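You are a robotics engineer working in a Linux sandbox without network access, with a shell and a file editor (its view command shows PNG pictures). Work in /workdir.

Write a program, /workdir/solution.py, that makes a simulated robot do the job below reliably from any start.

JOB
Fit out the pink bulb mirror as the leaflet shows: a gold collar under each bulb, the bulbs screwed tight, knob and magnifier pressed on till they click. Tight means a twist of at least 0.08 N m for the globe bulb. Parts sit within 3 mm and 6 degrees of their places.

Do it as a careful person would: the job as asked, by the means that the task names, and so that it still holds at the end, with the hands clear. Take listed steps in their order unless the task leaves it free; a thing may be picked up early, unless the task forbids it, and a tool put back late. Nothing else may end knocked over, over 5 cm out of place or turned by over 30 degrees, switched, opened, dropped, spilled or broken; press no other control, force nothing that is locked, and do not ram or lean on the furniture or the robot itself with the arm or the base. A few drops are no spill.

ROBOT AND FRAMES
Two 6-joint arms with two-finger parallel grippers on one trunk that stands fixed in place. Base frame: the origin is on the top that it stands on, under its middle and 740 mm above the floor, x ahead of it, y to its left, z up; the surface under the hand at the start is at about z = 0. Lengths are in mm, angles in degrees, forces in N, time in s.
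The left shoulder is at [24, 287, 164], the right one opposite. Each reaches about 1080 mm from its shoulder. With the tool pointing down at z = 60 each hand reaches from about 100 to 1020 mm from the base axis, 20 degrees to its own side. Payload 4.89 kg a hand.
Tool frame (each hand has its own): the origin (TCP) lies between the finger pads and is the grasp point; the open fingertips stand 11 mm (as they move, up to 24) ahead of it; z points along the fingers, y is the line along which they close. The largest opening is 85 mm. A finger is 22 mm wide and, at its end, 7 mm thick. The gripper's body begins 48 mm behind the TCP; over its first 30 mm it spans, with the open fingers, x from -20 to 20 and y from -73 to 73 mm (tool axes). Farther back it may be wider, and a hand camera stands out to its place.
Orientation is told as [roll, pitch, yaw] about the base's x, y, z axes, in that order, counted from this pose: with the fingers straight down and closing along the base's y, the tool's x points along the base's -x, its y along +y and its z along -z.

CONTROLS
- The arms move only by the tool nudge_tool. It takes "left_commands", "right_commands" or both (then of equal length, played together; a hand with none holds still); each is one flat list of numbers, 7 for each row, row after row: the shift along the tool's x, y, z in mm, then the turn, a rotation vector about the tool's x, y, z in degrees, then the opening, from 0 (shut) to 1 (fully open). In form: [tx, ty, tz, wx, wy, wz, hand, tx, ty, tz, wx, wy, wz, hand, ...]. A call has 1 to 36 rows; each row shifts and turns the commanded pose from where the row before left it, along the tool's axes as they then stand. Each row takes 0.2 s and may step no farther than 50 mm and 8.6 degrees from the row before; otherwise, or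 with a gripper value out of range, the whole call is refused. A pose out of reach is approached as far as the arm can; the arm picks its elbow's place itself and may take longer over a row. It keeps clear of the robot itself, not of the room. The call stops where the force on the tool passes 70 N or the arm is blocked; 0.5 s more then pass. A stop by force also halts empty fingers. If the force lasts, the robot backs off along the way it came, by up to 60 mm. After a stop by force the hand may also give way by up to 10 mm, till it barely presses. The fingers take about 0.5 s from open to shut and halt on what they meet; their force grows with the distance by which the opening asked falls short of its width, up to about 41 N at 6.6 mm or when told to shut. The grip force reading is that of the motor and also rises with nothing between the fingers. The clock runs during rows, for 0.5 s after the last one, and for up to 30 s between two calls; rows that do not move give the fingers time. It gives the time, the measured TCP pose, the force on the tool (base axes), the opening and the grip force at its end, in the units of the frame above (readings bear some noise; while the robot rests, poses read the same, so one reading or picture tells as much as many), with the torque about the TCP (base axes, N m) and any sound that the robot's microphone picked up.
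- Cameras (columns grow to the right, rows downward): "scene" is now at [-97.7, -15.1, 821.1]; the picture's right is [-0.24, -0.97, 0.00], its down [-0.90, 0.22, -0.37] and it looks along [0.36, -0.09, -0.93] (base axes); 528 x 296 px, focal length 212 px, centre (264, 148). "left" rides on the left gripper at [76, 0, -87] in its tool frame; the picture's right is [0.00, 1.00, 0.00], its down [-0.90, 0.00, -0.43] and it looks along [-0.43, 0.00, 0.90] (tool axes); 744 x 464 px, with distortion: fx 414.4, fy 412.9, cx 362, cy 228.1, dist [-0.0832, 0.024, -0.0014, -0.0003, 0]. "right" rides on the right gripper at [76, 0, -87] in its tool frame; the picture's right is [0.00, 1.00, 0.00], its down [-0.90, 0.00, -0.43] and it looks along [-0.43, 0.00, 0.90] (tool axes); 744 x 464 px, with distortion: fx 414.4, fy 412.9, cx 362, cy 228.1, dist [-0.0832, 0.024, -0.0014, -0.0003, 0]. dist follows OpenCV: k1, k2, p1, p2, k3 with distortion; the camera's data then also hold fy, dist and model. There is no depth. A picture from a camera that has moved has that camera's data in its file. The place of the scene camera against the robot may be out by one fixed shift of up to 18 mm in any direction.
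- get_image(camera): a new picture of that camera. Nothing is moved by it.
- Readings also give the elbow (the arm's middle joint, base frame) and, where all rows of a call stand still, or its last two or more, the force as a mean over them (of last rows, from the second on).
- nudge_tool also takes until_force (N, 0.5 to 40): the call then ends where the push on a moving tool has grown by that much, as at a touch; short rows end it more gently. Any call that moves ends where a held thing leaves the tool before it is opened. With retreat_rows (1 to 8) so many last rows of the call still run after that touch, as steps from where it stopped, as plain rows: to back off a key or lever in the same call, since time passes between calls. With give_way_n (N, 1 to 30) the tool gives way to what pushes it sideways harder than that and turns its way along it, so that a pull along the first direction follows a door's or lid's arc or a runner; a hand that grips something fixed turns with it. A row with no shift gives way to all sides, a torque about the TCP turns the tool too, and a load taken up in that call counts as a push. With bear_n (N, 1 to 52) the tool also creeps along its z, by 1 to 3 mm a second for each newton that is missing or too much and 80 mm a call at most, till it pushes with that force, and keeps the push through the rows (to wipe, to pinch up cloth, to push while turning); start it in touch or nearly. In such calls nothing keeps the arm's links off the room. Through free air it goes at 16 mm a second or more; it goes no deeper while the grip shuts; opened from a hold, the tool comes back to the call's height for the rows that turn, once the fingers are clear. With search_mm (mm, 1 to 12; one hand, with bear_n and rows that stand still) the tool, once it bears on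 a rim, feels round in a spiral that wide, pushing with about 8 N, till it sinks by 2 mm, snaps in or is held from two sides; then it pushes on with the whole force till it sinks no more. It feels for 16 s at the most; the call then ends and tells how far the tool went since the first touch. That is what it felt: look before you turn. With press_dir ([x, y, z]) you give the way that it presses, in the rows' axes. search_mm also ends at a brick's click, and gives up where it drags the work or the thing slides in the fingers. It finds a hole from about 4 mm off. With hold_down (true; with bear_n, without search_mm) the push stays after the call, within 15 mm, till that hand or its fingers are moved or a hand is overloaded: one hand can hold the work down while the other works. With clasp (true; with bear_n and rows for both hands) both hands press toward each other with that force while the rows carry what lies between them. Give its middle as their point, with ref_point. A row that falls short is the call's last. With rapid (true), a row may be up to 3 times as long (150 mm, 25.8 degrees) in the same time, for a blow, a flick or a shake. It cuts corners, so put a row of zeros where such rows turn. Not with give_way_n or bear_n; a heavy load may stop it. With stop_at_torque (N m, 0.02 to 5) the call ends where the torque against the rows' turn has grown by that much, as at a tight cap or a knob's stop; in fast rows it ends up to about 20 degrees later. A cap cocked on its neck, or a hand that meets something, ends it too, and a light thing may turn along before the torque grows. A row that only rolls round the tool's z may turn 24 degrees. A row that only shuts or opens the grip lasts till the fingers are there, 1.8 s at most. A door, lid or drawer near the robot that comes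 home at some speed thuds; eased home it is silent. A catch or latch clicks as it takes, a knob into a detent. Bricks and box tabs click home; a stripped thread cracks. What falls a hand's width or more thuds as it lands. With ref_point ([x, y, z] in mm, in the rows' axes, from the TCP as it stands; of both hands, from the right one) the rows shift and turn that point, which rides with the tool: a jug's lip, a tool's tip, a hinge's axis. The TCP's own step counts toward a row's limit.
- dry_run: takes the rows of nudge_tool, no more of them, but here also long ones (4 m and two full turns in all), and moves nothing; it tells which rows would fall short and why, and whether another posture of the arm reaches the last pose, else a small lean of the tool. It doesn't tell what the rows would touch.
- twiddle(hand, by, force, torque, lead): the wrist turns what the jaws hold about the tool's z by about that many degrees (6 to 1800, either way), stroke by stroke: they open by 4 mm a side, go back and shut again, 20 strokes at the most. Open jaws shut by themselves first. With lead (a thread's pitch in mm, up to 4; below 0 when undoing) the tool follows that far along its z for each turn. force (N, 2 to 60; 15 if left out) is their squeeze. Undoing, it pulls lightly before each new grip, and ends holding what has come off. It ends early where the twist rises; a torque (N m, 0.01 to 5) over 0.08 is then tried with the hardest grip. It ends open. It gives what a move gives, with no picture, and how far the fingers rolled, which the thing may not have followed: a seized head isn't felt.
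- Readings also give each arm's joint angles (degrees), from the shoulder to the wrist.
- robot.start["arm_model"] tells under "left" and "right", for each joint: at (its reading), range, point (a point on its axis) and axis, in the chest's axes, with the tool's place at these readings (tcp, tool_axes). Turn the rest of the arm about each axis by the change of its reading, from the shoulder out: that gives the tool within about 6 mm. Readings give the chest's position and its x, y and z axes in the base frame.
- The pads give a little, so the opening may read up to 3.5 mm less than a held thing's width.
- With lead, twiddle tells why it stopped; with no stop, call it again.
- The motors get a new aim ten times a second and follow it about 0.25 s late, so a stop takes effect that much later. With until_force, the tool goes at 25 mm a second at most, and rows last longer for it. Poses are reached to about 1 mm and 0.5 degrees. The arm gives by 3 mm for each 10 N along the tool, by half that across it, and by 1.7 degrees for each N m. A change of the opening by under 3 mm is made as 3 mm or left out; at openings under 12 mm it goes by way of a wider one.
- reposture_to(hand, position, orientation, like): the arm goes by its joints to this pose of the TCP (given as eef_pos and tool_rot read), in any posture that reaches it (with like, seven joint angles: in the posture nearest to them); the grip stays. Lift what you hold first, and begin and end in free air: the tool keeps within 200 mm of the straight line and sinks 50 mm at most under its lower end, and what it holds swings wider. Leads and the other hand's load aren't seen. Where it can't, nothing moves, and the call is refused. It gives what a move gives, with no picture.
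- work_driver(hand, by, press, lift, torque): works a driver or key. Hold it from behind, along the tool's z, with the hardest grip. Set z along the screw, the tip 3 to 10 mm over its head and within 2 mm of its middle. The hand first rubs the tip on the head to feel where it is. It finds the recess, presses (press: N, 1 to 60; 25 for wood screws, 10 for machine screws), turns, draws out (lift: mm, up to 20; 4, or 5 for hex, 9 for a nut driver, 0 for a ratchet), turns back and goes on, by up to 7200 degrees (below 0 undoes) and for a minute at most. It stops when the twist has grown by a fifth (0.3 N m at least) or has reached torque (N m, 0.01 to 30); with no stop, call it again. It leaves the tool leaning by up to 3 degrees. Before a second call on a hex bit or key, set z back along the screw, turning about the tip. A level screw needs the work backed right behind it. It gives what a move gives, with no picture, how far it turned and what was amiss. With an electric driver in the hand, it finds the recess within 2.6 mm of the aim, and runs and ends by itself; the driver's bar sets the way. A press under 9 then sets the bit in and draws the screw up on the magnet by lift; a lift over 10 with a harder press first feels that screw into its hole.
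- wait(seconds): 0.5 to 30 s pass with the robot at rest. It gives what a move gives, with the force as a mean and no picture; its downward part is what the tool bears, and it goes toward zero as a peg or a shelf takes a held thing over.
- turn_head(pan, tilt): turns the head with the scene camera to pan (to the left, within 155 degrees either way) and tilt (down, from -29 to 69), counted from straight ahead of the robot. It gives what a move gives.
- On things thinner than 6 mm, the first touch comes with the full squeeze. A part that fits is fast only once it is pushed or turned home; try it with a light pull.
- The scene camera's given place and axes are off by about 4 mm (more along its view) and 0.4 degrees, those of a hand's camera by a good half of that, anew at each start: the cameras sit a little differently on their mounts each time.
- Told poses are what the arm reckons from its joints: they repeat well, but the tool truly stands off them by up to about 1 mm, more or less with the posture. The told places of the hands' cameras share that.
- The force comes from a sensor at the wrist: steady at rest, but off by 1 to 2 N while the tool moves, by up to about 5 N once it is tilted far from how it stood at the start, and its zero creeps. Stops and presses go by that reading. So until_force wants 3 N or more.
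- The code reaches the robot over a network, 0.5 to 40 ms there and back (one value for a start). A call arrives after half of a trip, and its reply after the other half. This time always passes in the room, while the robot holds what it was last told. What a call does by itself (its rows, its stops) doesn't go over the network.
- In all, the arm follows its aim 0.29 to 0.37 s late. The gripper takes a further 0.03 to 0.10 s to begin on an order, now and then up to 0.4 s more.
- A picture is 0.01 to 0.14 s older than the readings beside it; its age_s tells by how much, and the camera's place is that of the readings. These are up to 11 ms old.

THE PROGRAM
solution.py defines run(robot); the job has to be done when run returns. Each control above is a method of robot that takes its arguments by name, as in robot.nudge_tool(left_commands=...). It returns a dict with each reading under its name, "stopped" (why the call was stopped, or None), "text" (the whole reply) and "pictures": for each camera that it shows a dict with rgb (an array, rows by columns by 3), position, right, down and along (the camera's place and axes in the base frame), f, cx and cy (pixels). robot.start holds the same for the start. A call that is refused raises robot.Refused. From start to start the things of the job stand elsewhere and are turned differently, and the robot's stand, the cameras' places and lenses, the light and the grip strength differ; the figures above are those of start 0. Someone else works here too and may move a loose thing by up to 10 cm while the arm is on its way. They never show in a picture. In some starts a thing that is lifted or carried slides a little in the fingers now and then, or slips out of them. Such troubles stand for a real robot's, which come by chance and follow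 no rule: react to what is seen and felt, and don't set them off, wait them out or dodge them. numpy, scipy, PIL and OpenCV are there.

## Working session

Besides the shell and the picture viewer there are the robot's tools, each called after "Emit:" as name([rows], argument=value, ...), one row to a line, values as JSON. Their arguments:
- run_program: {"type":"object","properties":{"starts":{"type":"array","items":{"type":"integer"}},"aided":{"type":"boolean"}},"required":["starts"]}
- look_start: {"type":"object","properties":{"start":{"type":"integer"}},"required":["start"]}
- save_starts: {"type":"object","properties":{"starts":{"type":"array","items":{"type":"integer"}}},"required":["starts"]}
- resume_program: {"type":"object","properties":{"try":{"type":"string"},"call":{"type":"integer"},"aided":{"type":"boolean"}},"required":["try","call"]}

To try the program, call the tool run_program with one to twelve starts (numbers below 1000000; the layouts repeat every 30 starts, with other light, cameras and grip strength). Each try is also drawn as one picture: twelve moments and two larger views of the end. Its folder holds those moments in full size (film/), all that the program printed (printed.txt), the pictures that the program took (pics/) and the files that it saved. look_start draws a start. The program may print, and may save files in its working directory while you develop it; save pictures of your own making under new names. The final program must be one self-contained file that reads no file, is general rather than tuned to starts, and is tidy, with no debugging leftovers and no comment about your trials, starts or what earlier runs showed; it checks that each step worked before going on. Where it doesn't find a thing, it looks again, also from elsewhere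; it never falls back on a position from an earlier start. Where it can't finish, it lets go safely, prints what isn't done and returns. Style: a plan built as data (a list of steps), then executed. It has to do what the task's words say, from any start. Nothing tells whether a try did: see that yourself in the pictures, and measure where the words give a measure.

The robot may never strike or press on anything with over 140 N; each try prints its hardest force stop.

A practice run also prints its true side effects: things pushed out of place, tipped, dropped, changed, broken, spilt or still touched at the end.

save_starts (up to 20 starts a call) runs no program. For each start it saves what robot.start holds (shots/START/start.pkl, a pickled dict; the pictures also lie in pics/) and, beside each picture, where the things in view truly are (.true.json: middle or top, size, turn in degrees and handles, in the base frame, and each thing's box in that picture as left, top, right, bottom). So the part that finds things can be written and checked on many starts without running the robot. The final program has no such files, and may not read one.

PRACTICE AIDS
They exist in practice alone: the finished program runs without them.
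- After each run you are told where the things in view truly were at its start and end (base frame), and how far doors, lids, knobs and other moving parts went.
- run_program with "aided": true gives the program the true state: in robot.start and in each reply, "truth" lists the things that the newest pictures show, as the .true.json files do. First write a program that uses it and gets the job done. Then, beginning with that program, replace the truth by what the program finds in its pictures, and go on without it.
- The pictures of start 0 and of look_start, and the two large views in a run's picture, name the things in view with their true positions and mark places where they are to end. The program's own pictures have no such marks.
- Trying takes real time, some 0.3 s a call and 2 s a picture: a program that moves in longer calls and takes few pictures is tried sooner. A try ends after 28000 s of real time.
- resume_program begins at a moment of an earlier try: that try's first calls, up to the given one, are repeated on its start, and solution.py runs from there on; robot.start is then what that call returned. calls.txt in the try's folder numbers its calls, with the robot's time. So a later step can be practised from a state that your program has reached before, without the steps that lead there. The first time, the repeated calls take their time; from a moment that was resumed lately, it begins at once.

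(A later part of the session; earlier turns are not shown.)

View /workdir/view/a.png

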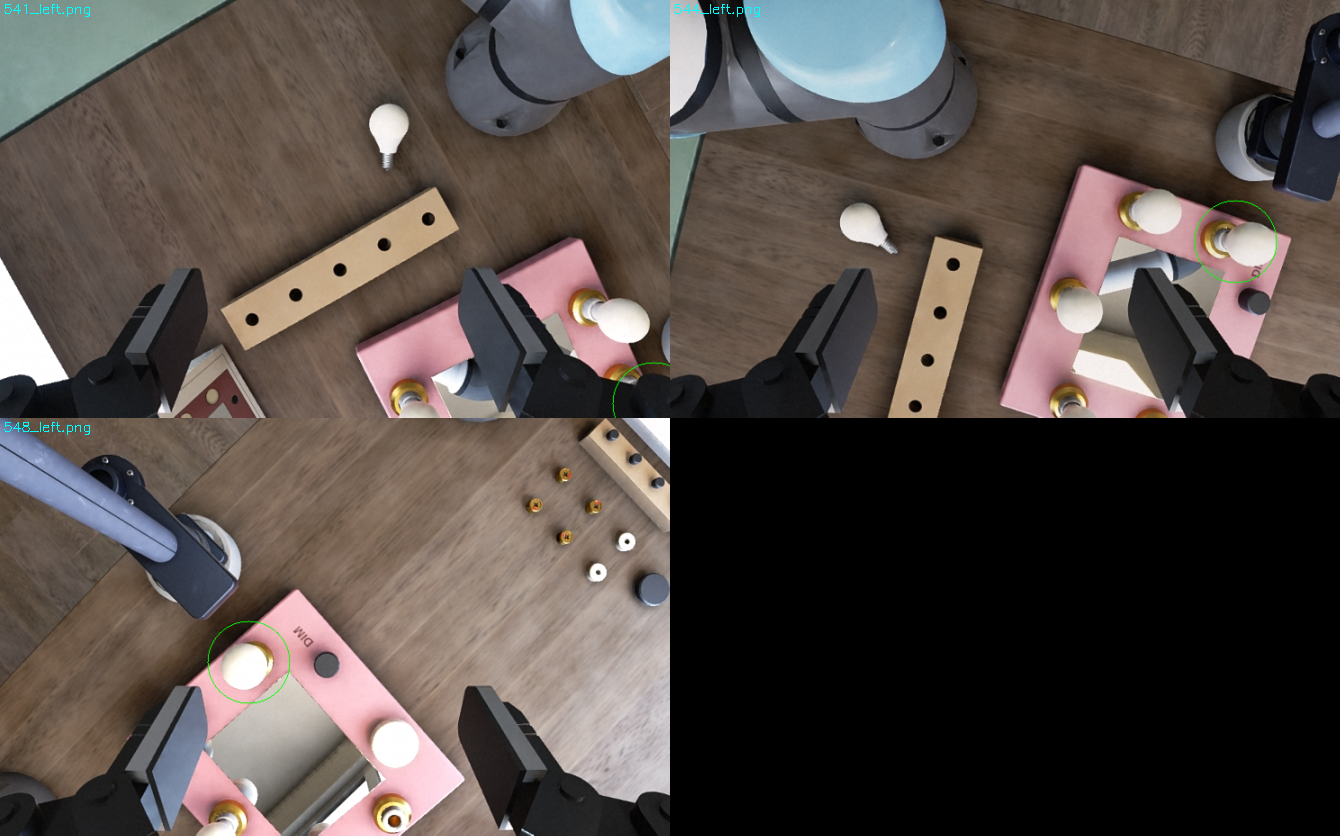

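Emit:
run_program(starts=[1012,1013,1014,1015,1016,1017,1018,1019,1020,1021,1022,1023])

```text
start 1012: the program ran to its end; ended at 1183 s after 495 calls; force stops 0; side effects: none; picture: runs/040_start1012/film.png
truly, at the start (base frame, mm): mirror frame middle [254.0, 5.0, 26.0], turned -158.0 degrees; bulb collar middle [215.0, 227.0, 7.0], turned -2.0 degrees; bulb collar middle [122.0, 281.0, 7.0], turned -48.0 degrees; bulb collar middle [449.0, 261.0, 7.0], turned -80.0 degrees; bulb collar middle [224.0, 305.0, 7.0], turned 106.0 degrees; bulb collar middle [330.0, 259.0, 7.0], turned -14.0 degrees; globe bulb middle [239.0, -220.0, 46.0], turned -90.0 degrees; globe bulb middle [419.0, -286.0, 17.0], turned -118.0 degrees; globe bulb middle [374.0, -344.0, 17.0], turned 0.0 degrees; globe bulb middle [510.0, -349.0, 17.0], turned -33.0 degrees; globe bulb middle [183.0, -319.0, 17.0], turned -115.0 degrees; dimmer knob middle [488.0, 323.0, 10.0], turned -149.0 degrees; round magnifier middle [325.0, 377.0, 7.0], turned -12.0 degrees; mirror leaflet middle [612.0, 38.0, 133.0], turned -91.0 degrees; bulb rack middle [355.0, -220.0, 15.0], turned -90.0 degrees
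truly, at the end (base frame, mm): mirror frame middle [260.0, 4.0, 26.0], turned -158.0 degrees; bulb collar middle [392.0, -7.0, 35.0], turned -19.0 degrees; bulb collar middle [353.0, 90.0, 35.0], turned -64.0 degrees; bulb collar middle [299.0, -91.0, 35.0], turned -118.0 degrees; bulb collar middle [134.0, 1.0, 35.0], turned 148.0 degrees; bulb collar middle [174.0, -97.0, 35.0], turned -32.0 degrees; globe bulb middle [299.0, -91.0, 68.0], turned -68.0 degrees; globe bulb middle [392.0, -7.0, 68.0], turned 69.0 degrees; globe bulb middle [353.0, 90.0, 68.0], turned -39.0 degrees; globe bulb middle [134.0, 1.0, 68.0], turned -21.0 degrees; globe bulb middle [174.0, -96.0, 68.0], turned -114.0 degrees; dimmer knob middle [164.0, 77.0, 41.0], turned 153.0 degrees; round magnifier middle [273.0, 119.0, 38.0], turned -29.0 degrees; bulb rack middle [355.0, -220.0, 15.0], turned -90.0 degrees; mirror leaflet middle [612.0, 38.0, 133.0], turned -91.0 degrees
The mirror is fitted out.

start 1013: the program ran to its end; ended at 1183 s after 478 calls; force stops 0; side effects: none; picture: runs/040_start1013/film.png
truly, at the start (base frame, mm): mirror frame middle [330.0, -75.0, 26.0], turned -90.0 degrees; bulb collar middle [318.0, 152.0, 7.0], turned 113.0 degrees; bulb collar middle [61.0, 82.0, 7.0], turned 176.0 degrees; bulb collar middle [442.0, 315.0, 7.0], turned -90.0 degrees; bulb collar middle [168.0, 209.0, 7.0], turned -92.0 degrees; bulb collar middle [483.0, 117.0, 7.0], turned -5.0 degrees; globe bulb middle [559.0, -349.0, 17.0], turned -47.0 degrees; globe bulb middle [80.0, -258.0, 17.0], turned 141.0 degrees; globe bulb middle [327.0, -254.0, 17.0], turned -21.0 degrees; globe bulb middle [217.0, -285.0, 46.0], turned -86.0 degrees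; globe bulb middle [367.0, -378.0, 17.0], turned -150.0 degrees; dimmer knob middle [421.0, 108.0, 10.0], turned -137.0 degrees; round magnifier middle [452.0, 209.0, 7.0], turned -135.0 degrees; mirror leaflet middle [624.0, -54.0, 133.0], turned -90.0 degrees; bulb rack middle [355.0, -320.0, 15.0], turned -90.0 degrees; grommet cover middle [417.0, 375.0, 7.0], turned -90.0 degrees
truly, at the end (base frame, mm): mirror frame middle [327.0, -75.0, 26.0], turned -90.0 degrees; bulb collar middle [388.0, 43.0, 35.0], turned 121.0 degrees; bulb collar middle [282.0, -193.0, 35.0], turned -175.0 degrees; bulb collar middle [429.0, -76.0, 35.0], turned -100.0 degrees; bulb collar middle [283.0, 42.0, 35.0], turned -102.0 degrees; bulb collar middle [387.0, -194.0, 35.0], turned -4.0 degrees; globe bulb middle [388.0, 42.0, 68.0], turned -64.0 degrees; globe bulb middle [283.0, 43.0, 68.0], turned -164.0 degrees; globe bulb middle [387.0, -194.0, 68.0], turned 30.0 degrees; globe bulb middle [429.0, -76.0, 68.0], turned -47.0 degrees; globe bulb middle [282.0, -193.0, 68.0], turned 60.0 degrees; dimmer knob middle [223.0, -137.0, 41.0], turned -157.0 degrees; round magnifier middle [226.0, -20.0, 38.0], turned -156.0 degrees; bulb rack middle [355.0, -320.0, 15.0], turned -90.0 degrees; mirror leaflet middle [624.0, -54.0, 133.0], turned -90.0 degrees
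The mirror is fitted out.

start 1014: the program ran to its end; ended at 1170 s after 457 calls; force stops 0; side effects: none; picture: runs/040_start1014/film.png
truly, at the start (base frame, mm): mirror frame middle [267.0, 16.0, 26.0], turned -176.0 degrees; bulb collar middle [183.0, 235.0, 7.0], turned -35.0 degrees; bulb collar middle [480.0, 199.0, 7.0], turned -8.0 degrees; bulb collar middle [491.0, 323.0, 7.0], turned 117.0 degrees; bulb collar middle [383.0, 240.0, 7.0], turned 141.0 degrees; bulb collar middle [411.0, 411.0, 7.0], turned -22.0 degrees; globe bulb middle [172.0, -329.0, 17.0], turned -59.0 degrees; globe bulb middle [363.0, -154.0, 17.0], turned 128.0 degrees; globe bulb middle [505.0, -334.0, 17.0], turned -26.0 degrees; globe bulb middle [281.0, -323.0, 17.0], turned -56.0 degrees; globe bulb middle [533.0, -233.0, 17.0], turned 121.0 degrees; dimmer knob middle [543.0, 396.0, 10.0], turned -25.0 degrees; round magnifier middle [300.0, 274.0, 7.0], turned -136.0 degrees; mirror leaflet middle [624.0, 25.0, 133.0], turned -90.0 degrees; grommet cover middle [417.0, 475.0, 7.0], turned -90.0 degrees; nylon roller middle [352.0, 440.0, 4.0], turned -90.0 degrees
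truly, at the end (base frame, mm): mirror frame middle [266.0, 16.0, 26.0], turned -176.0 degrees; bulb collar middle [381.0, 68.0, 35.0], turned -101.0 degrees; bulb collar middle [145.0, 53.0, 35.0], turned -75.0 degrees; bulb collar middle [272.0, -86.0, 35.0], turned 90.0 degrees; bulb collar middle [387.0, -36.0, 35.0], turned 134.0 degrees; bulb collar middle [152.0, -52.0, 35.0], turned -122.0 degrees; globe bulb middle [388.0, -37.0, 68.0], turned 19.0 degrees; globe bulb middle [272.0, -86.0, 68.0], turned -9.0 degrees; globe bulb middle [381.0, 68.0, 68.0], turned -147.0 degrees; globe bulb middle [152.0, -51.0, 68.0], turned -112.0 degrees; globe bulb middle [145.0, 54.0, 68.0], turned -77.0 degrees; dimmer knob middle [198.0, 116.0, 41.0], turned -92.0 degrees; round magnifier middle [315.0, 121.0, 38.0], turned 177.0 degrees; bulb rack middle [355.0, -220.0, 15.0], turned -90.0 degrees; mirror leaflet middle [624.0, 25.0, 133.0], turned -90.0 degrees
The mirror is fitted out.

start 1015: the program ran to its end; ended at 1178 s after 466 calls; force stops 0; side effects: none; picture: runs/040_start1015/film.png
truly, at the start (base frame, mm): mirror frame middle [300.0, 40.0, 26.0], turned 2.0 degrees; bulb collar middle [311.0, 317.0, 7.0], turned 62.0 degrees; bulb collar middle [231.0, 350.0, 7.0], turned 169.0 degrees; bulb collar middle [168.0, 244.0, 7.0], turned 168.0 degrees; bulb collar middle [275.0, 427.0, 7.0], turned -158.0 degrees; bulb collar middle [373.0, 230.0, 7.0], turned 109.0 degrees; globe bulb middle [457.0, -261.0, 17.0], turned -107.0 degrees; globe bulb middle [373.0, -284.0, 17.0], turned 55.0 degrees; globe bulb middle [-2.0, -148.0, 17.0], turned -96.0 degrees; globe bulb middle [363.0, -170.0, 46.0], turned -90.0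 degrees; globe bulb middle [220.0, -258.0, 17.0], turned 173.0 degrees; dimmer knob middle [102.0, 249.0, 10.0], turned -159.0 degrees; round magnifier middle [455.0, 340.0, 7.0], turned 26.0 degrees; mirror leaflet middle [580.0, 47.0, 133.0], turned -90.0 degrees; bulb rack middle [305.0, -170.0, 15.0], turned -90.0 degrees; grommet cover middle [367.0, 525.0, 7.0], turned -90.0 degrees
truly, at the end (base frame, mm): mirror frame middle [298.0, 39.0, 26.0], turned 3.0 degrees; bulb collar middle [414.0, 105.0, 35.0], turned 5.0 degrees; bulb collar middle [183.0, -12.0, 35.0], turned 143.0 degrees; bulb collar middle [417.0, 0.0, 35.0], turned 152.0 degrees; bulb collar middle [177.0, 93.0, 35.0], turned -145.0 degrees; bulb collar middle [294.0, 141.0, 35.0], turned 82.0 degrees; globe bulb middle [418.0, 0.0, 68.0], turned -67.0 degrees; globe bulb middle [177.0, 94.0, 68.0], turned -79.0 degrees; globe bulb middle [182.0, -11.0, 68.0], turned -61.0 degrees; globe bulb middle [293.0, 141.0, 68.0], turned -37.0 degrees; globe bulb middle [413.0, 105.0, 68.0], turned -65.0 degrees; dimmer knob middle [365.0, -62.0, 41.0], turned -177.0 degrees; round magnifier middle [248.0, -65.0, 38.0], turned -31.0 degrees; bulb rack middle [305.0, -170.0, 15.0], turned -90.0 degrees; mirror leaflet middle [580.0, 47.0, 133.0], turned -90.0 degrees
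The mirror is fitted out.

start 1016: the program ran to its end; ended at 1153 s after 470 calls; force stops 0; side effects: none; picture: runs/040_start1016/film.png
truly, at the start (base frame, mm): mirror frame middle [369.0, -2.0, 26.0], turned -90.0 degrees; bulb collar middle [401.0, 342.0, 7.0], turned 154.0 degrees; bulb collar middle [265.0, 355.0, 7.0], turned -159.0 degrees; bulb collar middle [160.0, 111.0, 7.0], turned 107.0 degrees; bulb collar middle [309.0, 251.0, 7.0], turned -163.0 degrees; bulb collar middle [74.0, 125.0, 7.0], turned -45.0 degrees; globe bulb middle [73.0, -102.0, 17.0], turned 35.0 degrees; globe bulb middle [378.0, -314.0, 17.0], turned 21.0 degrees; globe bulb middle [255.0, -315.0, 17.0], turned -77.0 degrees; globe bulb middle [454.0, -339.0, 17.0], turned -150.0 degrees; globe bulb middle [614.0, -274.0, 17.0], turned -10.0 degrees; dimmer knob middle [216.0, 184.0, 10.0], turned 72.0 degrees; round magnifier middle [601.0, 283.0, 7.0], turned 78.0 degrees; mirror leaflet middle [634.0, 18.0, 133.0], turned -90.0 degrees; bulb rack middle [355.0, -220.0, 15.0], turned -90.0 degrees; grommet cover middle [417.0, 475.0, 7.0], turned -90.0 degrees
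truly, at the end (base frame, mm): mirror frame middle [368.0, -3.0, 26.0], turned -90.0 degrees; bulb collar middle [322.0, 115.0, 35.0], turned 134.0 degrees; bulb collar middle [430.0, -121.0, 35.0], turned 141.0 degrees; bulb collar middle [428.0, 116.0, 35.0], turned 146.0 degrees; bulb collar middle [470.0, -2.0, 35.0], turned -162.0 degrees; bulb collar middle [324.0, -121.0, 35.0], turned 5.0 degrees; globe bulb middle [429.0, -120.0, 68.0], turned 74.0 degrees; globe bulb middle [428.0, 116.0, 68.0], turned -95.0 degrees; globe bulb middle [470.0, -2.0, 68.0], turned 49.0 degrees; globe bulb middle [323.0, 115.0, 68.0], turned -55.0 degrees; globe bulb middle [324.0, -121.0, 68.0], turned 147.0 degrees; dimmer knob middle [265.0, -65.0, 41.0], turned 52.0 degrees; round magnifier middle [266.0, 52.0, 38.0], turned 28.0 degrees; bulb rack middle [355.0, -220.0, 15.0], turned -90.0 degrees; mirror leaflet middle [634.0, 18.0, 133.0], turned -90.0 degrees
The mirror is fitted out.

start 1017: the program ran to its end; ended at 1212 s after 494 calls; force stops 0; side effects: none; picture: runs/040_start1017/film.png
truly, at the start (base frame, mm): mirror frame middle [341.0, 19.0, 26.0], turned -90.0 degrees; bulb collar middle [250.0, 247.0, 7.0], turned 12.0 degrees; bulb collar middle [64.0, 101.0, 7.0], turned -11.0 degrees; bulb collar middle [326.0, 251.0, 7.0], turned 0.0 degrees; bulb collar middle [657.0, 271.0, 7.0], turned -33.0 degrees; bulb collar middle [539.0, 216.0, 7.0], turned -55.0 degrees; globe bulb middle [303.0, -297.0, 17.0], turned -51.0 degrees; globe bulb middle [476.0, -310.0, 17.0], turned 172.0 degrees; globe bulb middle [155.0, 113.0, 17.0], turned -116.0 degrees; globe bulb middle [184.0, -327.0, 17.0], turned 138.0 degrees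; globe bulb middle [416.0, -161.0, 28.0], turned -74.0 degrees; dimmer knob middle [353.0, 372.0, 10.0], turned 123.0 degrees; mirror leaflet middle [628.0, -40.0, 133.0], turned -90.0 degrees; bulb rack middle [355.0, -220.0, 15.0], turned -90.0 degrees; grommet cover middle [417.0, 475.0, 7.0], turned -90.0 degrees
truly, at the end (base frame, mm): mirror frame middle [338.0, 19.0, 26.0], turned -90.0 degrees; bulb collar middle [399.0, 137.0, 35.0], turned -37.0 degrees; bulb collar middle [398.0, -99.0, 35.0], turned 5.0 degrees; bulb collar middle [293.0, -99.0, 35.0], turned -10.0 degrees; bulb collar middle [294.0, 137.0, 35.0], turned -52.0 degrees; bulb collar middle [441.0, 18.0, 35.0], turned -74.0 degrees; globe bulb middle [293.0, -99.0, 68.0], turned 36.0 degrees; globe bulb middle [398.0, -99.0, 68.0], turned -93.0 degrees; globe bulb middle [399.0, 137.0, 68.0], turned 145.0 degrees; globe bulb middle [294.0, 137.0, 68.0], turned -35.0 degrees; globe bulb middle [440.0, 19.0, 68.0], turned -77.0 degrees; dimmer knob middle [234.0, -43.0, 41.0], turned 63.0 degrees; round magnifier middle [237.0, 74.0, 38.0], turned 165.0 degrees; grommet cover middle [417.0, 475.0, 7.0], turned -90.0 degrees
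The mirror is fitted out.

start 1018: the program ran to its end; ended at 1421 s after 567 calls; force stops 0; side effects: none; picture: runs/040_start1018/film.png
truly, at the start (base frame, mm): mirror frame middle [330.0, -75.0, 26.0], turned -90.0 degrees; bulb collar middle [338.0, 147.0, 7.0], turned -11.0 degrees; bulb collar middle [449.0, 205.0, 7.0], turned -46.0 degrees; bulb collar middle [506.0, 337.0, 7.0], turned 176.0 degrees; bulb collar middle [328.0, 241.0, 7.0], turned -180.0 degrees; bulb collar middle [569.0, 182.0, 7.0], turned 9.0 degrees; globe bulb middle [124.0, -123.0, 17.0], turned 127.0 degrees; globe bulb middle [381.0, -436.0, 17.0], turned 24.0 degrees; globe bulb middle [28.0, -163.0, 17.0], turned 96.0 degrees; globe bulb middle [627.0, -376.0, 17.0], turned -79.0 degrees; dimmer knob middle [499.0, 57.0, 10.0], turned -98.0 degrees; round magnifier middle [458.0, 129.0, 7.0], turned 9.0 degrees; mirror leaflet middle [634.0, -85.0, 133.0], turned -90.0 degrees; grommet cover middle [417.0, 375.0, 7.0], turned -90.0 degrees; cable grommet middle [437.0, 455.0, 10.0], turned -90.0 degrees; bulb rack middle [355.0, -320.0, 15.0], turned -90.0 degrees
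truly, at the end (base frame, mm): mirror frame middle [328.0, -75.0, 26.0], turned -90.0 degrees; bulb collar middle [284.0, -194.0, 35.0], turned -1.0 degrees; bulb collar middle [389.0, -192.0, 35.0], turned -126.0 degrees; bulb collar middle [431.0, -75.0, 35.0], turned 119.0 degrees; bulb collar middle [283.0, 43.0, 35.0], turned 170.0 degrees; bulb collar middle [389.0, 44.0, 35.0], turned -11.0 degrees; globe bulb middle [430.0, -74.0, 68.0], turned -133.0 degrees; globe bulb middle [388.0, 43.0, 68.0], turned -103.0 degrees; globe bulb middle [283.0, 43.0, 68.0], turned -40.0 degrees; globe bulb middle [389.0, -193.0, 68.0], turned -145.0 degrees; globe bulb middle [284.0, -193.0, 68.0], turned 91.0 degrees; dimmer knob middle [225.0, -137.0, 41.0], turned -118.0 degrees; round magnifier middle [226.0, -20.0, 38.0], turned -31.0 degrees; grommet cover middle [417.0, 375.0, 7.0], turned -90.0 degrees; pin block middle [302.0, 460.0, 10.0], turned -90.0 degrees; cable grommet middle [437.0, 455.0, 10.0], turned -90.0 degrees
bulb 5: the right hand was stopped on its way up (stopped in row 3 (right hand): the held thing left the tool; the commanded pose is now the measured one)
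bulb 5: the right hand doesn't get as far as the bulb
The mirror is fitted out.

start 1019: the program ran to its end; ended at 1323 s after 533 calls; force stops 0; side effects: none; picture: runs/040_start1019/film.png
truly, at the start (base frame, mm): mirror frame middle [320.0, -55.0, 26.0], turned -89.0 degrees; bulb collar middle [473.0, 242.0, 7.0], turned -83.0 degrees; bulb collar middle [297.0, 252.0, 7.0], turned -123.0 degrees; bulb collar middle [104.0, 254.0, 7.0], turned -79.0 degrees; bulb collar middle [385.0, 243.0, 7.0], turned 136.0 degrees; bulb collar middle [357.0, 150.0, 7.0], turned -76.0 degrees; globe bulb middle [57.0, -241.0, 17.0], turned 171.0 degrees; globe bulb middle [255.0, -252.0, 17.0], turned -162.0 degrees; globe bulb middle [412.0, -458.0, 17.0], turned -74.0 degrees; globe bulb middle [410.0, -265.0, 28.0], turned -162.0 degrees; dimmer knob middle [136.0, 142.0, 10.0], turned 137.0 degrees; round magnifier middle [573.0, 223.0, 7.0], turned -11.0 degrees; mirror leaflet middle [607.0, -54.0, 133.0], turned -85.0 degrees; bulb rack middle [355.0, -320.0, 15.0], turned -90.0 degrees
truly, at the end (base frame, mm): mirror frame middle [318.0, -56.0, 26.0], turned -89.0 degrees; bulb collar middle [420.0, -54.0, 35.0], turned -123.0 degrees; bulb collar middle [376.0, 64.0, 35.0], turned -171.0 degrees; bulb collar middle [271.0, 61.0, 35.0], turned -97.0 degrees; bulb collar middle [381.0, -172.0, 35.0], turned 63.0 degrees; bulb collar middle [274.0, -174.0, 35.0], turned -84.0 degrees; globe bulb middle [275.0, -174.0, 68.0], turned 76.0 degrees; globe bulb middle [376.0, 63.0, 68.0], turned -138.0 degrees; globe bulb middle [420.0, -54.0, 68.0], turned -116.0 degrees; globe bulb middle [271.0, 62.0, 68.0], turned -56.0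 degrees; globe bulb middle [380.0, -172.0, 68.0], turned -48.0 degrees; dimmer knob middle [215.0, -120.0, 41.0], turned 77.0 degrees; round magnifier middle [215.0, -3.0, 38.0], turned -61.0 degrees; bulb rack middle [355.0, -320.0, 15.0], turned -90.0 degrees; mirror leaflet middle [607.0, -54.0, 133.0], turned -85.0 degrees
The mirror is fitted out.

start 1020: the program ran to its end; ended at 1317 s after 547 calls; force stops 0; side effects: none; picture: runs/040_start1020/film.png
truly, at the start (base frame, mm): mirror frame middle [280.0, -25.0, 26.0], turned -90.0 degrees; bulb collar middle [247.0, 295.0, 7.0], turned -74.0 degrees; bulb collar middle [133.0, 314.0, 7.0], turned 39.0 degrees; bulb collar middle [497.0, 220.0, 7.0], turned 104.0 degrees; bulb collar middle [87.0, 147.0, 7.0], turned -29.0 degrees; bulb collar middle [243.0, 187.0, 7.0], turned -36.0 degrees; globe bulb middle [87.0, -187.0, 17.0], turned 41.0 degrees; globe bulb middle [267.0, -320.0, 17.0], turned -162.0 degrees; globe bulb middle [324.0, -225.0, 17.0], turned -35.0 degrees; globe bulb middle [322.0, -399.0, 17.0], turned 40.0 degrees; dimmer knob middle [330.0, 266.0, 10.0], turned 37.0 degrees; round magnifier middle [399.0, 226.0, 7.0], turned -79.0 degrees; mirror leaflet middle [562.0, -48.0, 133.0], turned -90.0 degrees; bulb rack middle [305.0, -270.0, 15.0], turned -90.0 degrees
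truly, at the end (base frame, mm): mirror frame middle [279.0, -25.0, 26.0], turned -90.0 degrees; bulb collar middle [338.0, -144.0, 35.0], turned 165.0 degrees; bulb collar middle [235.0, 93.0, 35.0], turned 7.0 degrees; bulb collar middle [380.0, -26.0, 35.0], turned 83.0 degrees; bulb collar middle [233.0, -142.0, 35.0], turned -50.0 degrees; bulb collar middle [340.0, 93.0, 35.0], turned -66.0 degrees; globe bulb middle [234.0, 93.0, 68.0], turned -80.0 degrees; globe bulb middle [339.0, 93.0, 68.0], turned -137.0 degrees; globe bulb middle [233.0, -143.0, 68.0], turned -47.0 degrees; globe bulb middle [381.0, -26.0, 68.0], turned -93.0 degrees; globe bulb middle [338.0, -143.0, 68.0], turned -114.0 degrees; dimmer knob middle [174.0, -86.0, 41.0], turned -14.0 degrees; round magnifier middle [177.0, 31.0, 38.0], turned -100.0 degrees; bulb rack middle [305.0, -270.0, 15.0], turned -90.0 degrees; mirror leaflet middle [562.0, -48.0, 133.0], turned -90.0 degrees
collar 5: the collar isn't seen where it was
The mirror is fitted out.

start 1021: the program ran to its end; ended at 1134 s after 464 calls; force stops 0; side effects: none; picture: runs/040_start1021/film.png
truly, at the start (base frame, mm): mirror frame middle [310.0, -13.0, 26.0], turned -88.0 degrees; bulb collar middle [353.0, 199.0, 7.0], turned 116.0 degrees; bulb collar middle [168.0, 208.0, 7.0], turned 67.0 degrees; bulb collar middle [277.0, 245.0, 7.0], turned -95.0 degrees; bulb collar middle [349.0, 302.0, 7.0], turned -87.0 degrees; bulb collar middle [40.0, 236.0, 7.0], turned -130.0 degrees; globe bulb middle [250.0, -392.0, 17.0], turned 160.0 degrees; globe bulb middle [117.0, -268.0, 17.0], turned -84.0 degrees; globe bulb middle [279.0, -224.0, 17.0], turned 14.0 degrees; globe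 bulb middle [122.0, -63.0, 17.0], turned 99.0 degrees; globe bulb middle [355.0, -372.0, 17.0], turned -84.0 degrees; dimmer knob middle [442.0, 179.0, 10.0], turned -158.0 degrees; round magnifier middle [497.0, 305.0, 7.0], turned -168.0 degrees; mirror leaflet middle [580.0, -6.0, 133.0], turned -90.0 degrees; bulb rack middle [305.0, -270.0, 15.0], turned -90.0 degrees
truly, at the end (base frame, mm): mirror frame middle [308.0, -13.0, 26.0], turned -88.0 degrees; bulb collar middle [410.0, -9.0, 35.0], turned 98.0 degrees; bulb collar middle [267.0, -132.0, 35.0], turned -31.0 degrees; bulb collar middle [372.0, -128.0, 35.0], turned 178.0 degrees; bulb collar middle [364.0, 107.0, 35.0], turned -134.0 degrees; bulb collar middle [259.0, 103.0, 35.0], turned -147.0 degrees; globe bulb middle [259.0, 103.0, 68.0], turned -50.0 degrees; globe bulb middle [372.0, -129.0, 68.0], turned 120.0 degrees; globe bulb middle [410.0, -9.0, 68.0], turned -95.0 degrees; globe bulb middle [364.0, 107.0, 68.0], turned 169.0 degrees; globe bulb middle [267.0, -132.0, 68.0], turned 88.0 degrees; dimmer knob middle [206.0, -79.0, 41.0], turned -176.0 degrees; round magnifier middle [204.0, 38.0, 38.0], turned 135.0 degrees; bulb rack middle [305.0, -270.0, 15.0], turned -90.0 degrees; mirror leaflet middle [580.0, -6.0, 133.0], turned -90.0 degrees
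The mirror is fitted out.

start 1022: the program ran to its end; ended at 1212 s after 473 calls; force stops 0; side effects: none; picture: runs/040_start1022/film.png
truly, at the start (base frame, mm): mirror frame middle [369.0, -91.0, 26.0], turned -92.0 degrees; bulb collar middle [242.0, 215.0, 7.0], turned 77.0 degrees; bulb collar middle [338.0, 138.0, 7.0], turned -166.0 degrees; bulb collar middle [381.0, 262.0, 7.0], turned -176.0 degrees; bulb collar middle [230.0, 115.0, 7.0], turned 162.0 degrees; bulb collar middle [450.0, 287.0, 7.0], turned -66.0 degrees; globe bulb middle [71.0, -144.0, 17.0], turned 172.0 degrees; globe bulb middle [407.0, -425.0, 17.0], turned -33.0 degrees; globe bulb middle [505.0, -385.0, 17.0], turned -101.0 degrees; dimmer knob middle [423.0, 150.0, 10.0], turned 142.0 degrees; round magnifier middle [588.0, 196.0, 7.0], turned 60.0 degrees; mirror leaflet middle [624.0, -75.0, 133.0], turned -90.0 degrees; bulb rack middle [355.0, -320.0, 15.0], turned -90.0 degrees
truly, at the end (base frame, mm): mirror frame middle [367.0, -90.0, 26.0], turned -92.0 degrees; bulb collar middle [327.0, 29.0, 35.0], turned 85.0 degrees; bulb collar middle [432.0, 25.0, 35.0], turned -148.0 degrees; bulb collar middle [422.0, -211.0, 35.0], turned 150.0 degrees; bulb collar middle [317.0, -206.0, 35.0], turned -167.0 degrees; bulb collar middle [470.0, -94.0, 35.0], turned -78.0 degrees; globe bulb middle [422.0, -210.0, 68.0], turned -101.0 degrees; globe bulb middle [469.0, -94.0, 68.0], turned -130.0 degrees; globe bulb middle [327.0, 30.0, 68.0], turned -145.0 degrees; globe bulb middle [318.0, -206.0, 68.0], turned 26.0 degrees; globe bulb middle [432.0, 25.0, 68.0], turned 30.0 degrees; dimmer knob middle [261.0, -147.0, 41.0], turned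 99.0 degrees; round magnifier middle [268.0, -31.0, 38.0], turned 25.0 degrees; grommet cover middle [417.0, 375.0, 7.0], turned -90.0 degrees; pin block middle [302.0, 460.0, 10.0], turned -90.0 degrees; cable grommet middle [437.0, 455.0, 10.0], turned -90.0 degrees
The mirror is fitted out.

start 1023: the program ran to its end; ended at 1210 s after 477 calls; force stops 0; side effects: none; picture: runs/040_start1023/film.png
truly, at the start (base frame, mm): mirror frame middle [304.0, 49.0, 26.0], turned -90.0 degrees; bulb collar middle [58.0, 263.0, 7.0], turned 35.0 degrees; bulb collar middle [482.0, 336.0, 7.0], turned 73.0 degrees; bulb collar middle [257.0, 291.0, 7.0], turned -44.0 degrees; bulb collar middle [351.0, 323.0, 7.0], turned -7.0 degrees; globe bulb middle [548.0, -227.0, 17.0], turned 37.0 degrees; globe bulb middle [292.0, -262.0, 17.0], turned -63.0 degrees; globe bulb middle [83.0, -253.0, 17.0], turned 151.0 degrees; globe bulb middle [120.0, 72.0, 17.0], turned 71.0 degrees; globe bulb middle [398.0, -231.0, 17.0], turned 152.0 degrees; dimmer knob middle [371.0, 414.0, 10.0], turned -54.0 degrees; round magnifier middle [254.0, 392.0, 7.0], turned -171.0 degrees; mirror leaflet middle [574.0, 75.0, 133.0], turned -90.0 degrees; grommet cover middle [367.0, 525.0, 7.0], turned -90.0 degrees; nylon roller middle [302.0, 490.0, 4.0], turned -90.0 degrees; cable grommet middle [387.0, 605.0, 10.0], turned -90.0 degrees
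truly, at the end (base frame, mm): mirror frame middle [301.0, 46.0, 26.0], turned -91.0 degrees; bulb collar middle [258.0, 164.0, 35.0], turned 23.0 degrees; bulb collar middle [254.0, -71.0, 35.0], turned -105.0 degrees; bulb collar middle [402.0, 44.0, 35.0], turned 37.0 degrees; bulb collar middle [363.0, 164.0, 35.0], turned -60.0 degrees; bulb collar middle [359.0, -73.0, 35.0], turned -10.0 degrees; globe bulb middle [403.0, 44.0, 68.0], turned -138.0 degrees; globe bulb middle [363.0, 163.0, 68.0], turned -109.0 degrees; globe bulb middle [254.0, -71.0, 68.0], turned -72.0 degrees; globe bulb middle [258.0, 165.0, 68.0], turned 69.0 degrees; globe bulb middle [359.0, -73.0, 68.0], turned -91.0 degrees; dimmer knob middle [196.0, -14.0, 41.0], turned -129.0 degrees; round magnifier middle [200.0, 103.0, 38.0], turned 148.0 degrees; mirror leaflet middle [574.0, 75.0, 133.0], turned -90.0 degrees; nylon roller middle [302.0, 490.0, 4.0], turned -90.0 degrees
The mirror is fitted out.
```

```bash
cd /workdir; grep -n "left the tool" runs/040_start1018/calls.txt | cut -c1-300; wc -l runs/040_start1018/calls.txt; sed -n '1,3p' runs/040_start1018/calls.txt | cut -c1-300; awk 'NR>=470 && NR<=580' runs/040_start1018/calls.txt | grep -v dry_run | cut -c1-150
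```

```text
567 runs/040_start1018/calls.txt
1 1.7 s nudge_tool
2 9.4 s nudge_tool
3 10.8 s nudge_tool
470 1116.1 s nudge_tool
471 1122.9 s nudge_tool
473 1128.7 s nudge_tool
474 1128.7 s get_image
476 1134.4 s nudge_tool
477 1134.4 s get_image
479 1142.3 s nudge_tool
480 1149.2 s nudge_tool
481 1156.0 s nudge_tool
483 1162.4 s nudge_tool
484 1162.4 s get_image
486 1169.4 s nudge_tool
487 1169.4 s get_image
488 1172.8 s nudge_tool
490 1180.5 s nudge_tool
491 1180.5 s get_image
492 1181.4 s nudge_tool
493 1182.2 s nudge_tool
494 1183.1 s nudge_tool
495 1187.8 s nudge_tool
496 1189.2 s nudge_tool
497 1190.7 s nudge_tool
498 1192.0 s nudge_tool
500 1200.3 s nudge_tool
501 1207.2 s nudge_tool
502 1214.0 s nudge_tool
504 1220.0 s nudge_tool
505 1220.0 s get_image
507 1225.7 s nudge_tool
508 1225.7 s get_image
509 1229.6 s nudge_tool
511 1236.1 s nudge_tool
512 1236.1 s get_image
513 1237.4 s nudge_tool
514 1241.5 s nudge_tool
515 1242.8 s nudge_tool
516 1244.0 s nudge_tool
518 1247.8 s nudge_tool
519 1251.2 s nudge_tool
520 1252.5 s nudge_tool
521 1254.0 s nudge_tool
522 1255.2 s nudge_tool
524 1258.0 s nudge_tool
525 1258.0 s get_image
527 1262.3 s nudge_tool
528 1262.3 s get_image
530 1265.3 s nudge_tool
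531 1265.3 s get_image
533 1269.6 s nudge_tool
534 1269.6 s get_image
535 1272.0 s nudge_tool
537 1276.2 s nudge_tool
538 1276.2 s get_image
539 1277.6 s nudge_tool
540 1281.7 s nudge_tool
541 1282.9 s nudge_tool
542 1284.2 s nudge_tool
544 1289.5 s nudge_tool
545 1289.5 s get_image
546 1290.9 s nudge_tool
547 1292.2 s nudge_tool
548 1293.3 s nudge_tool
549 1296.2 s nudge_tool
550 1297.5 s nudge_tool
551 1299.0 s nudge_tool
552 1300.2 s nudge_tool
554 1303.4 s nudge_tool
555 1303.5 s get_image
556 1305.2 s nudge_tool
557 1306.3 s nudge_tool
558 1310.8 s nudge_tool
559 1375.8 s twiddle
560 1410.8 s twiddle
561 1412.2 s nudge_tool
562 1413.5 s nudge_tool
564 1415.5 s nudge_tool
565 1415.5 s get_image
567 1421.0 s nudge_tool
```

```bash
cd /workdir && cmp solution.py keep/solution_039.py && echo same && wc -l solution.py && head -60 solution.py
```

```text
same
1858 solution.py
"""Fit out the pink bulb mirror: collars, dimmer knob, magnifier and bulbs, in the leaflet's order.

One arm works at a time while the other is stowed. Everything is found with the hand cameras, by
fitting the parts' known shapes to the edges in the pictures. Lengths are in mm, angles in degrees.
"""
from contextlib import suppress
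from dataclasses import dataclass
from functools import cached_property, partial
from itertools import product
from typing import Callable

import cv2
import numpy as np
from scipy.spatial.transform import Rotation

# ------------------------------------------------------------------------------------------------
# Poses: 4 x 4 matrices, singly or in stacks
# ------------------------------------------------------------------------------------------------

X, Y, Z = np.eye(3)
DOWN = np.diag([-1.0, 1, -1, 1])
MIRRORED = np.diag([1.0, -1, 1, 1])


def shift(offset):
    offset = np.asarray(offset, float)
    pose = np.broadcast_to(np.eye(4), offset.shape[:-1] + (4, 4)).copy()
    pose[..., :3, 3] = offset
    return pose


def turn(axis, angle=1.0):
    vector = np.asarray(angle, float)[..., None] * axis
    pose = shift(np.zeros(vector.shape))
    matrices = Rotation.from_rotvec(vector.reshape(-1, 3), degrees=True).as_matrix()
    pose[..., :3, :3] = matrices.reshape(vector.shape + (3,))
    return pose


def turn_vector(pose):
    return Rotation.from_matrix(pose[..., :3, :3]).as_rotvec(degrees=True)


def turn_onto(source, target):
    """The least turn that takes one unit vector onto another."""
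    axis = np.cross(source, target)
    if length(axis) < 1e-9:
        axis = square_to(source)
    return turn(unit(axis), angle_between(source, target))


def levelled(pose, axis, spot):
    """The pose brought to a spot, with its z turned onto an axis by the least turn."""
    return shift(spot) @ turn_onto(axis_of(pose), axis) @ shift(-origin(pose)) @ pose


def inverse(pose):
    return np.linalg.inv(pose)
```

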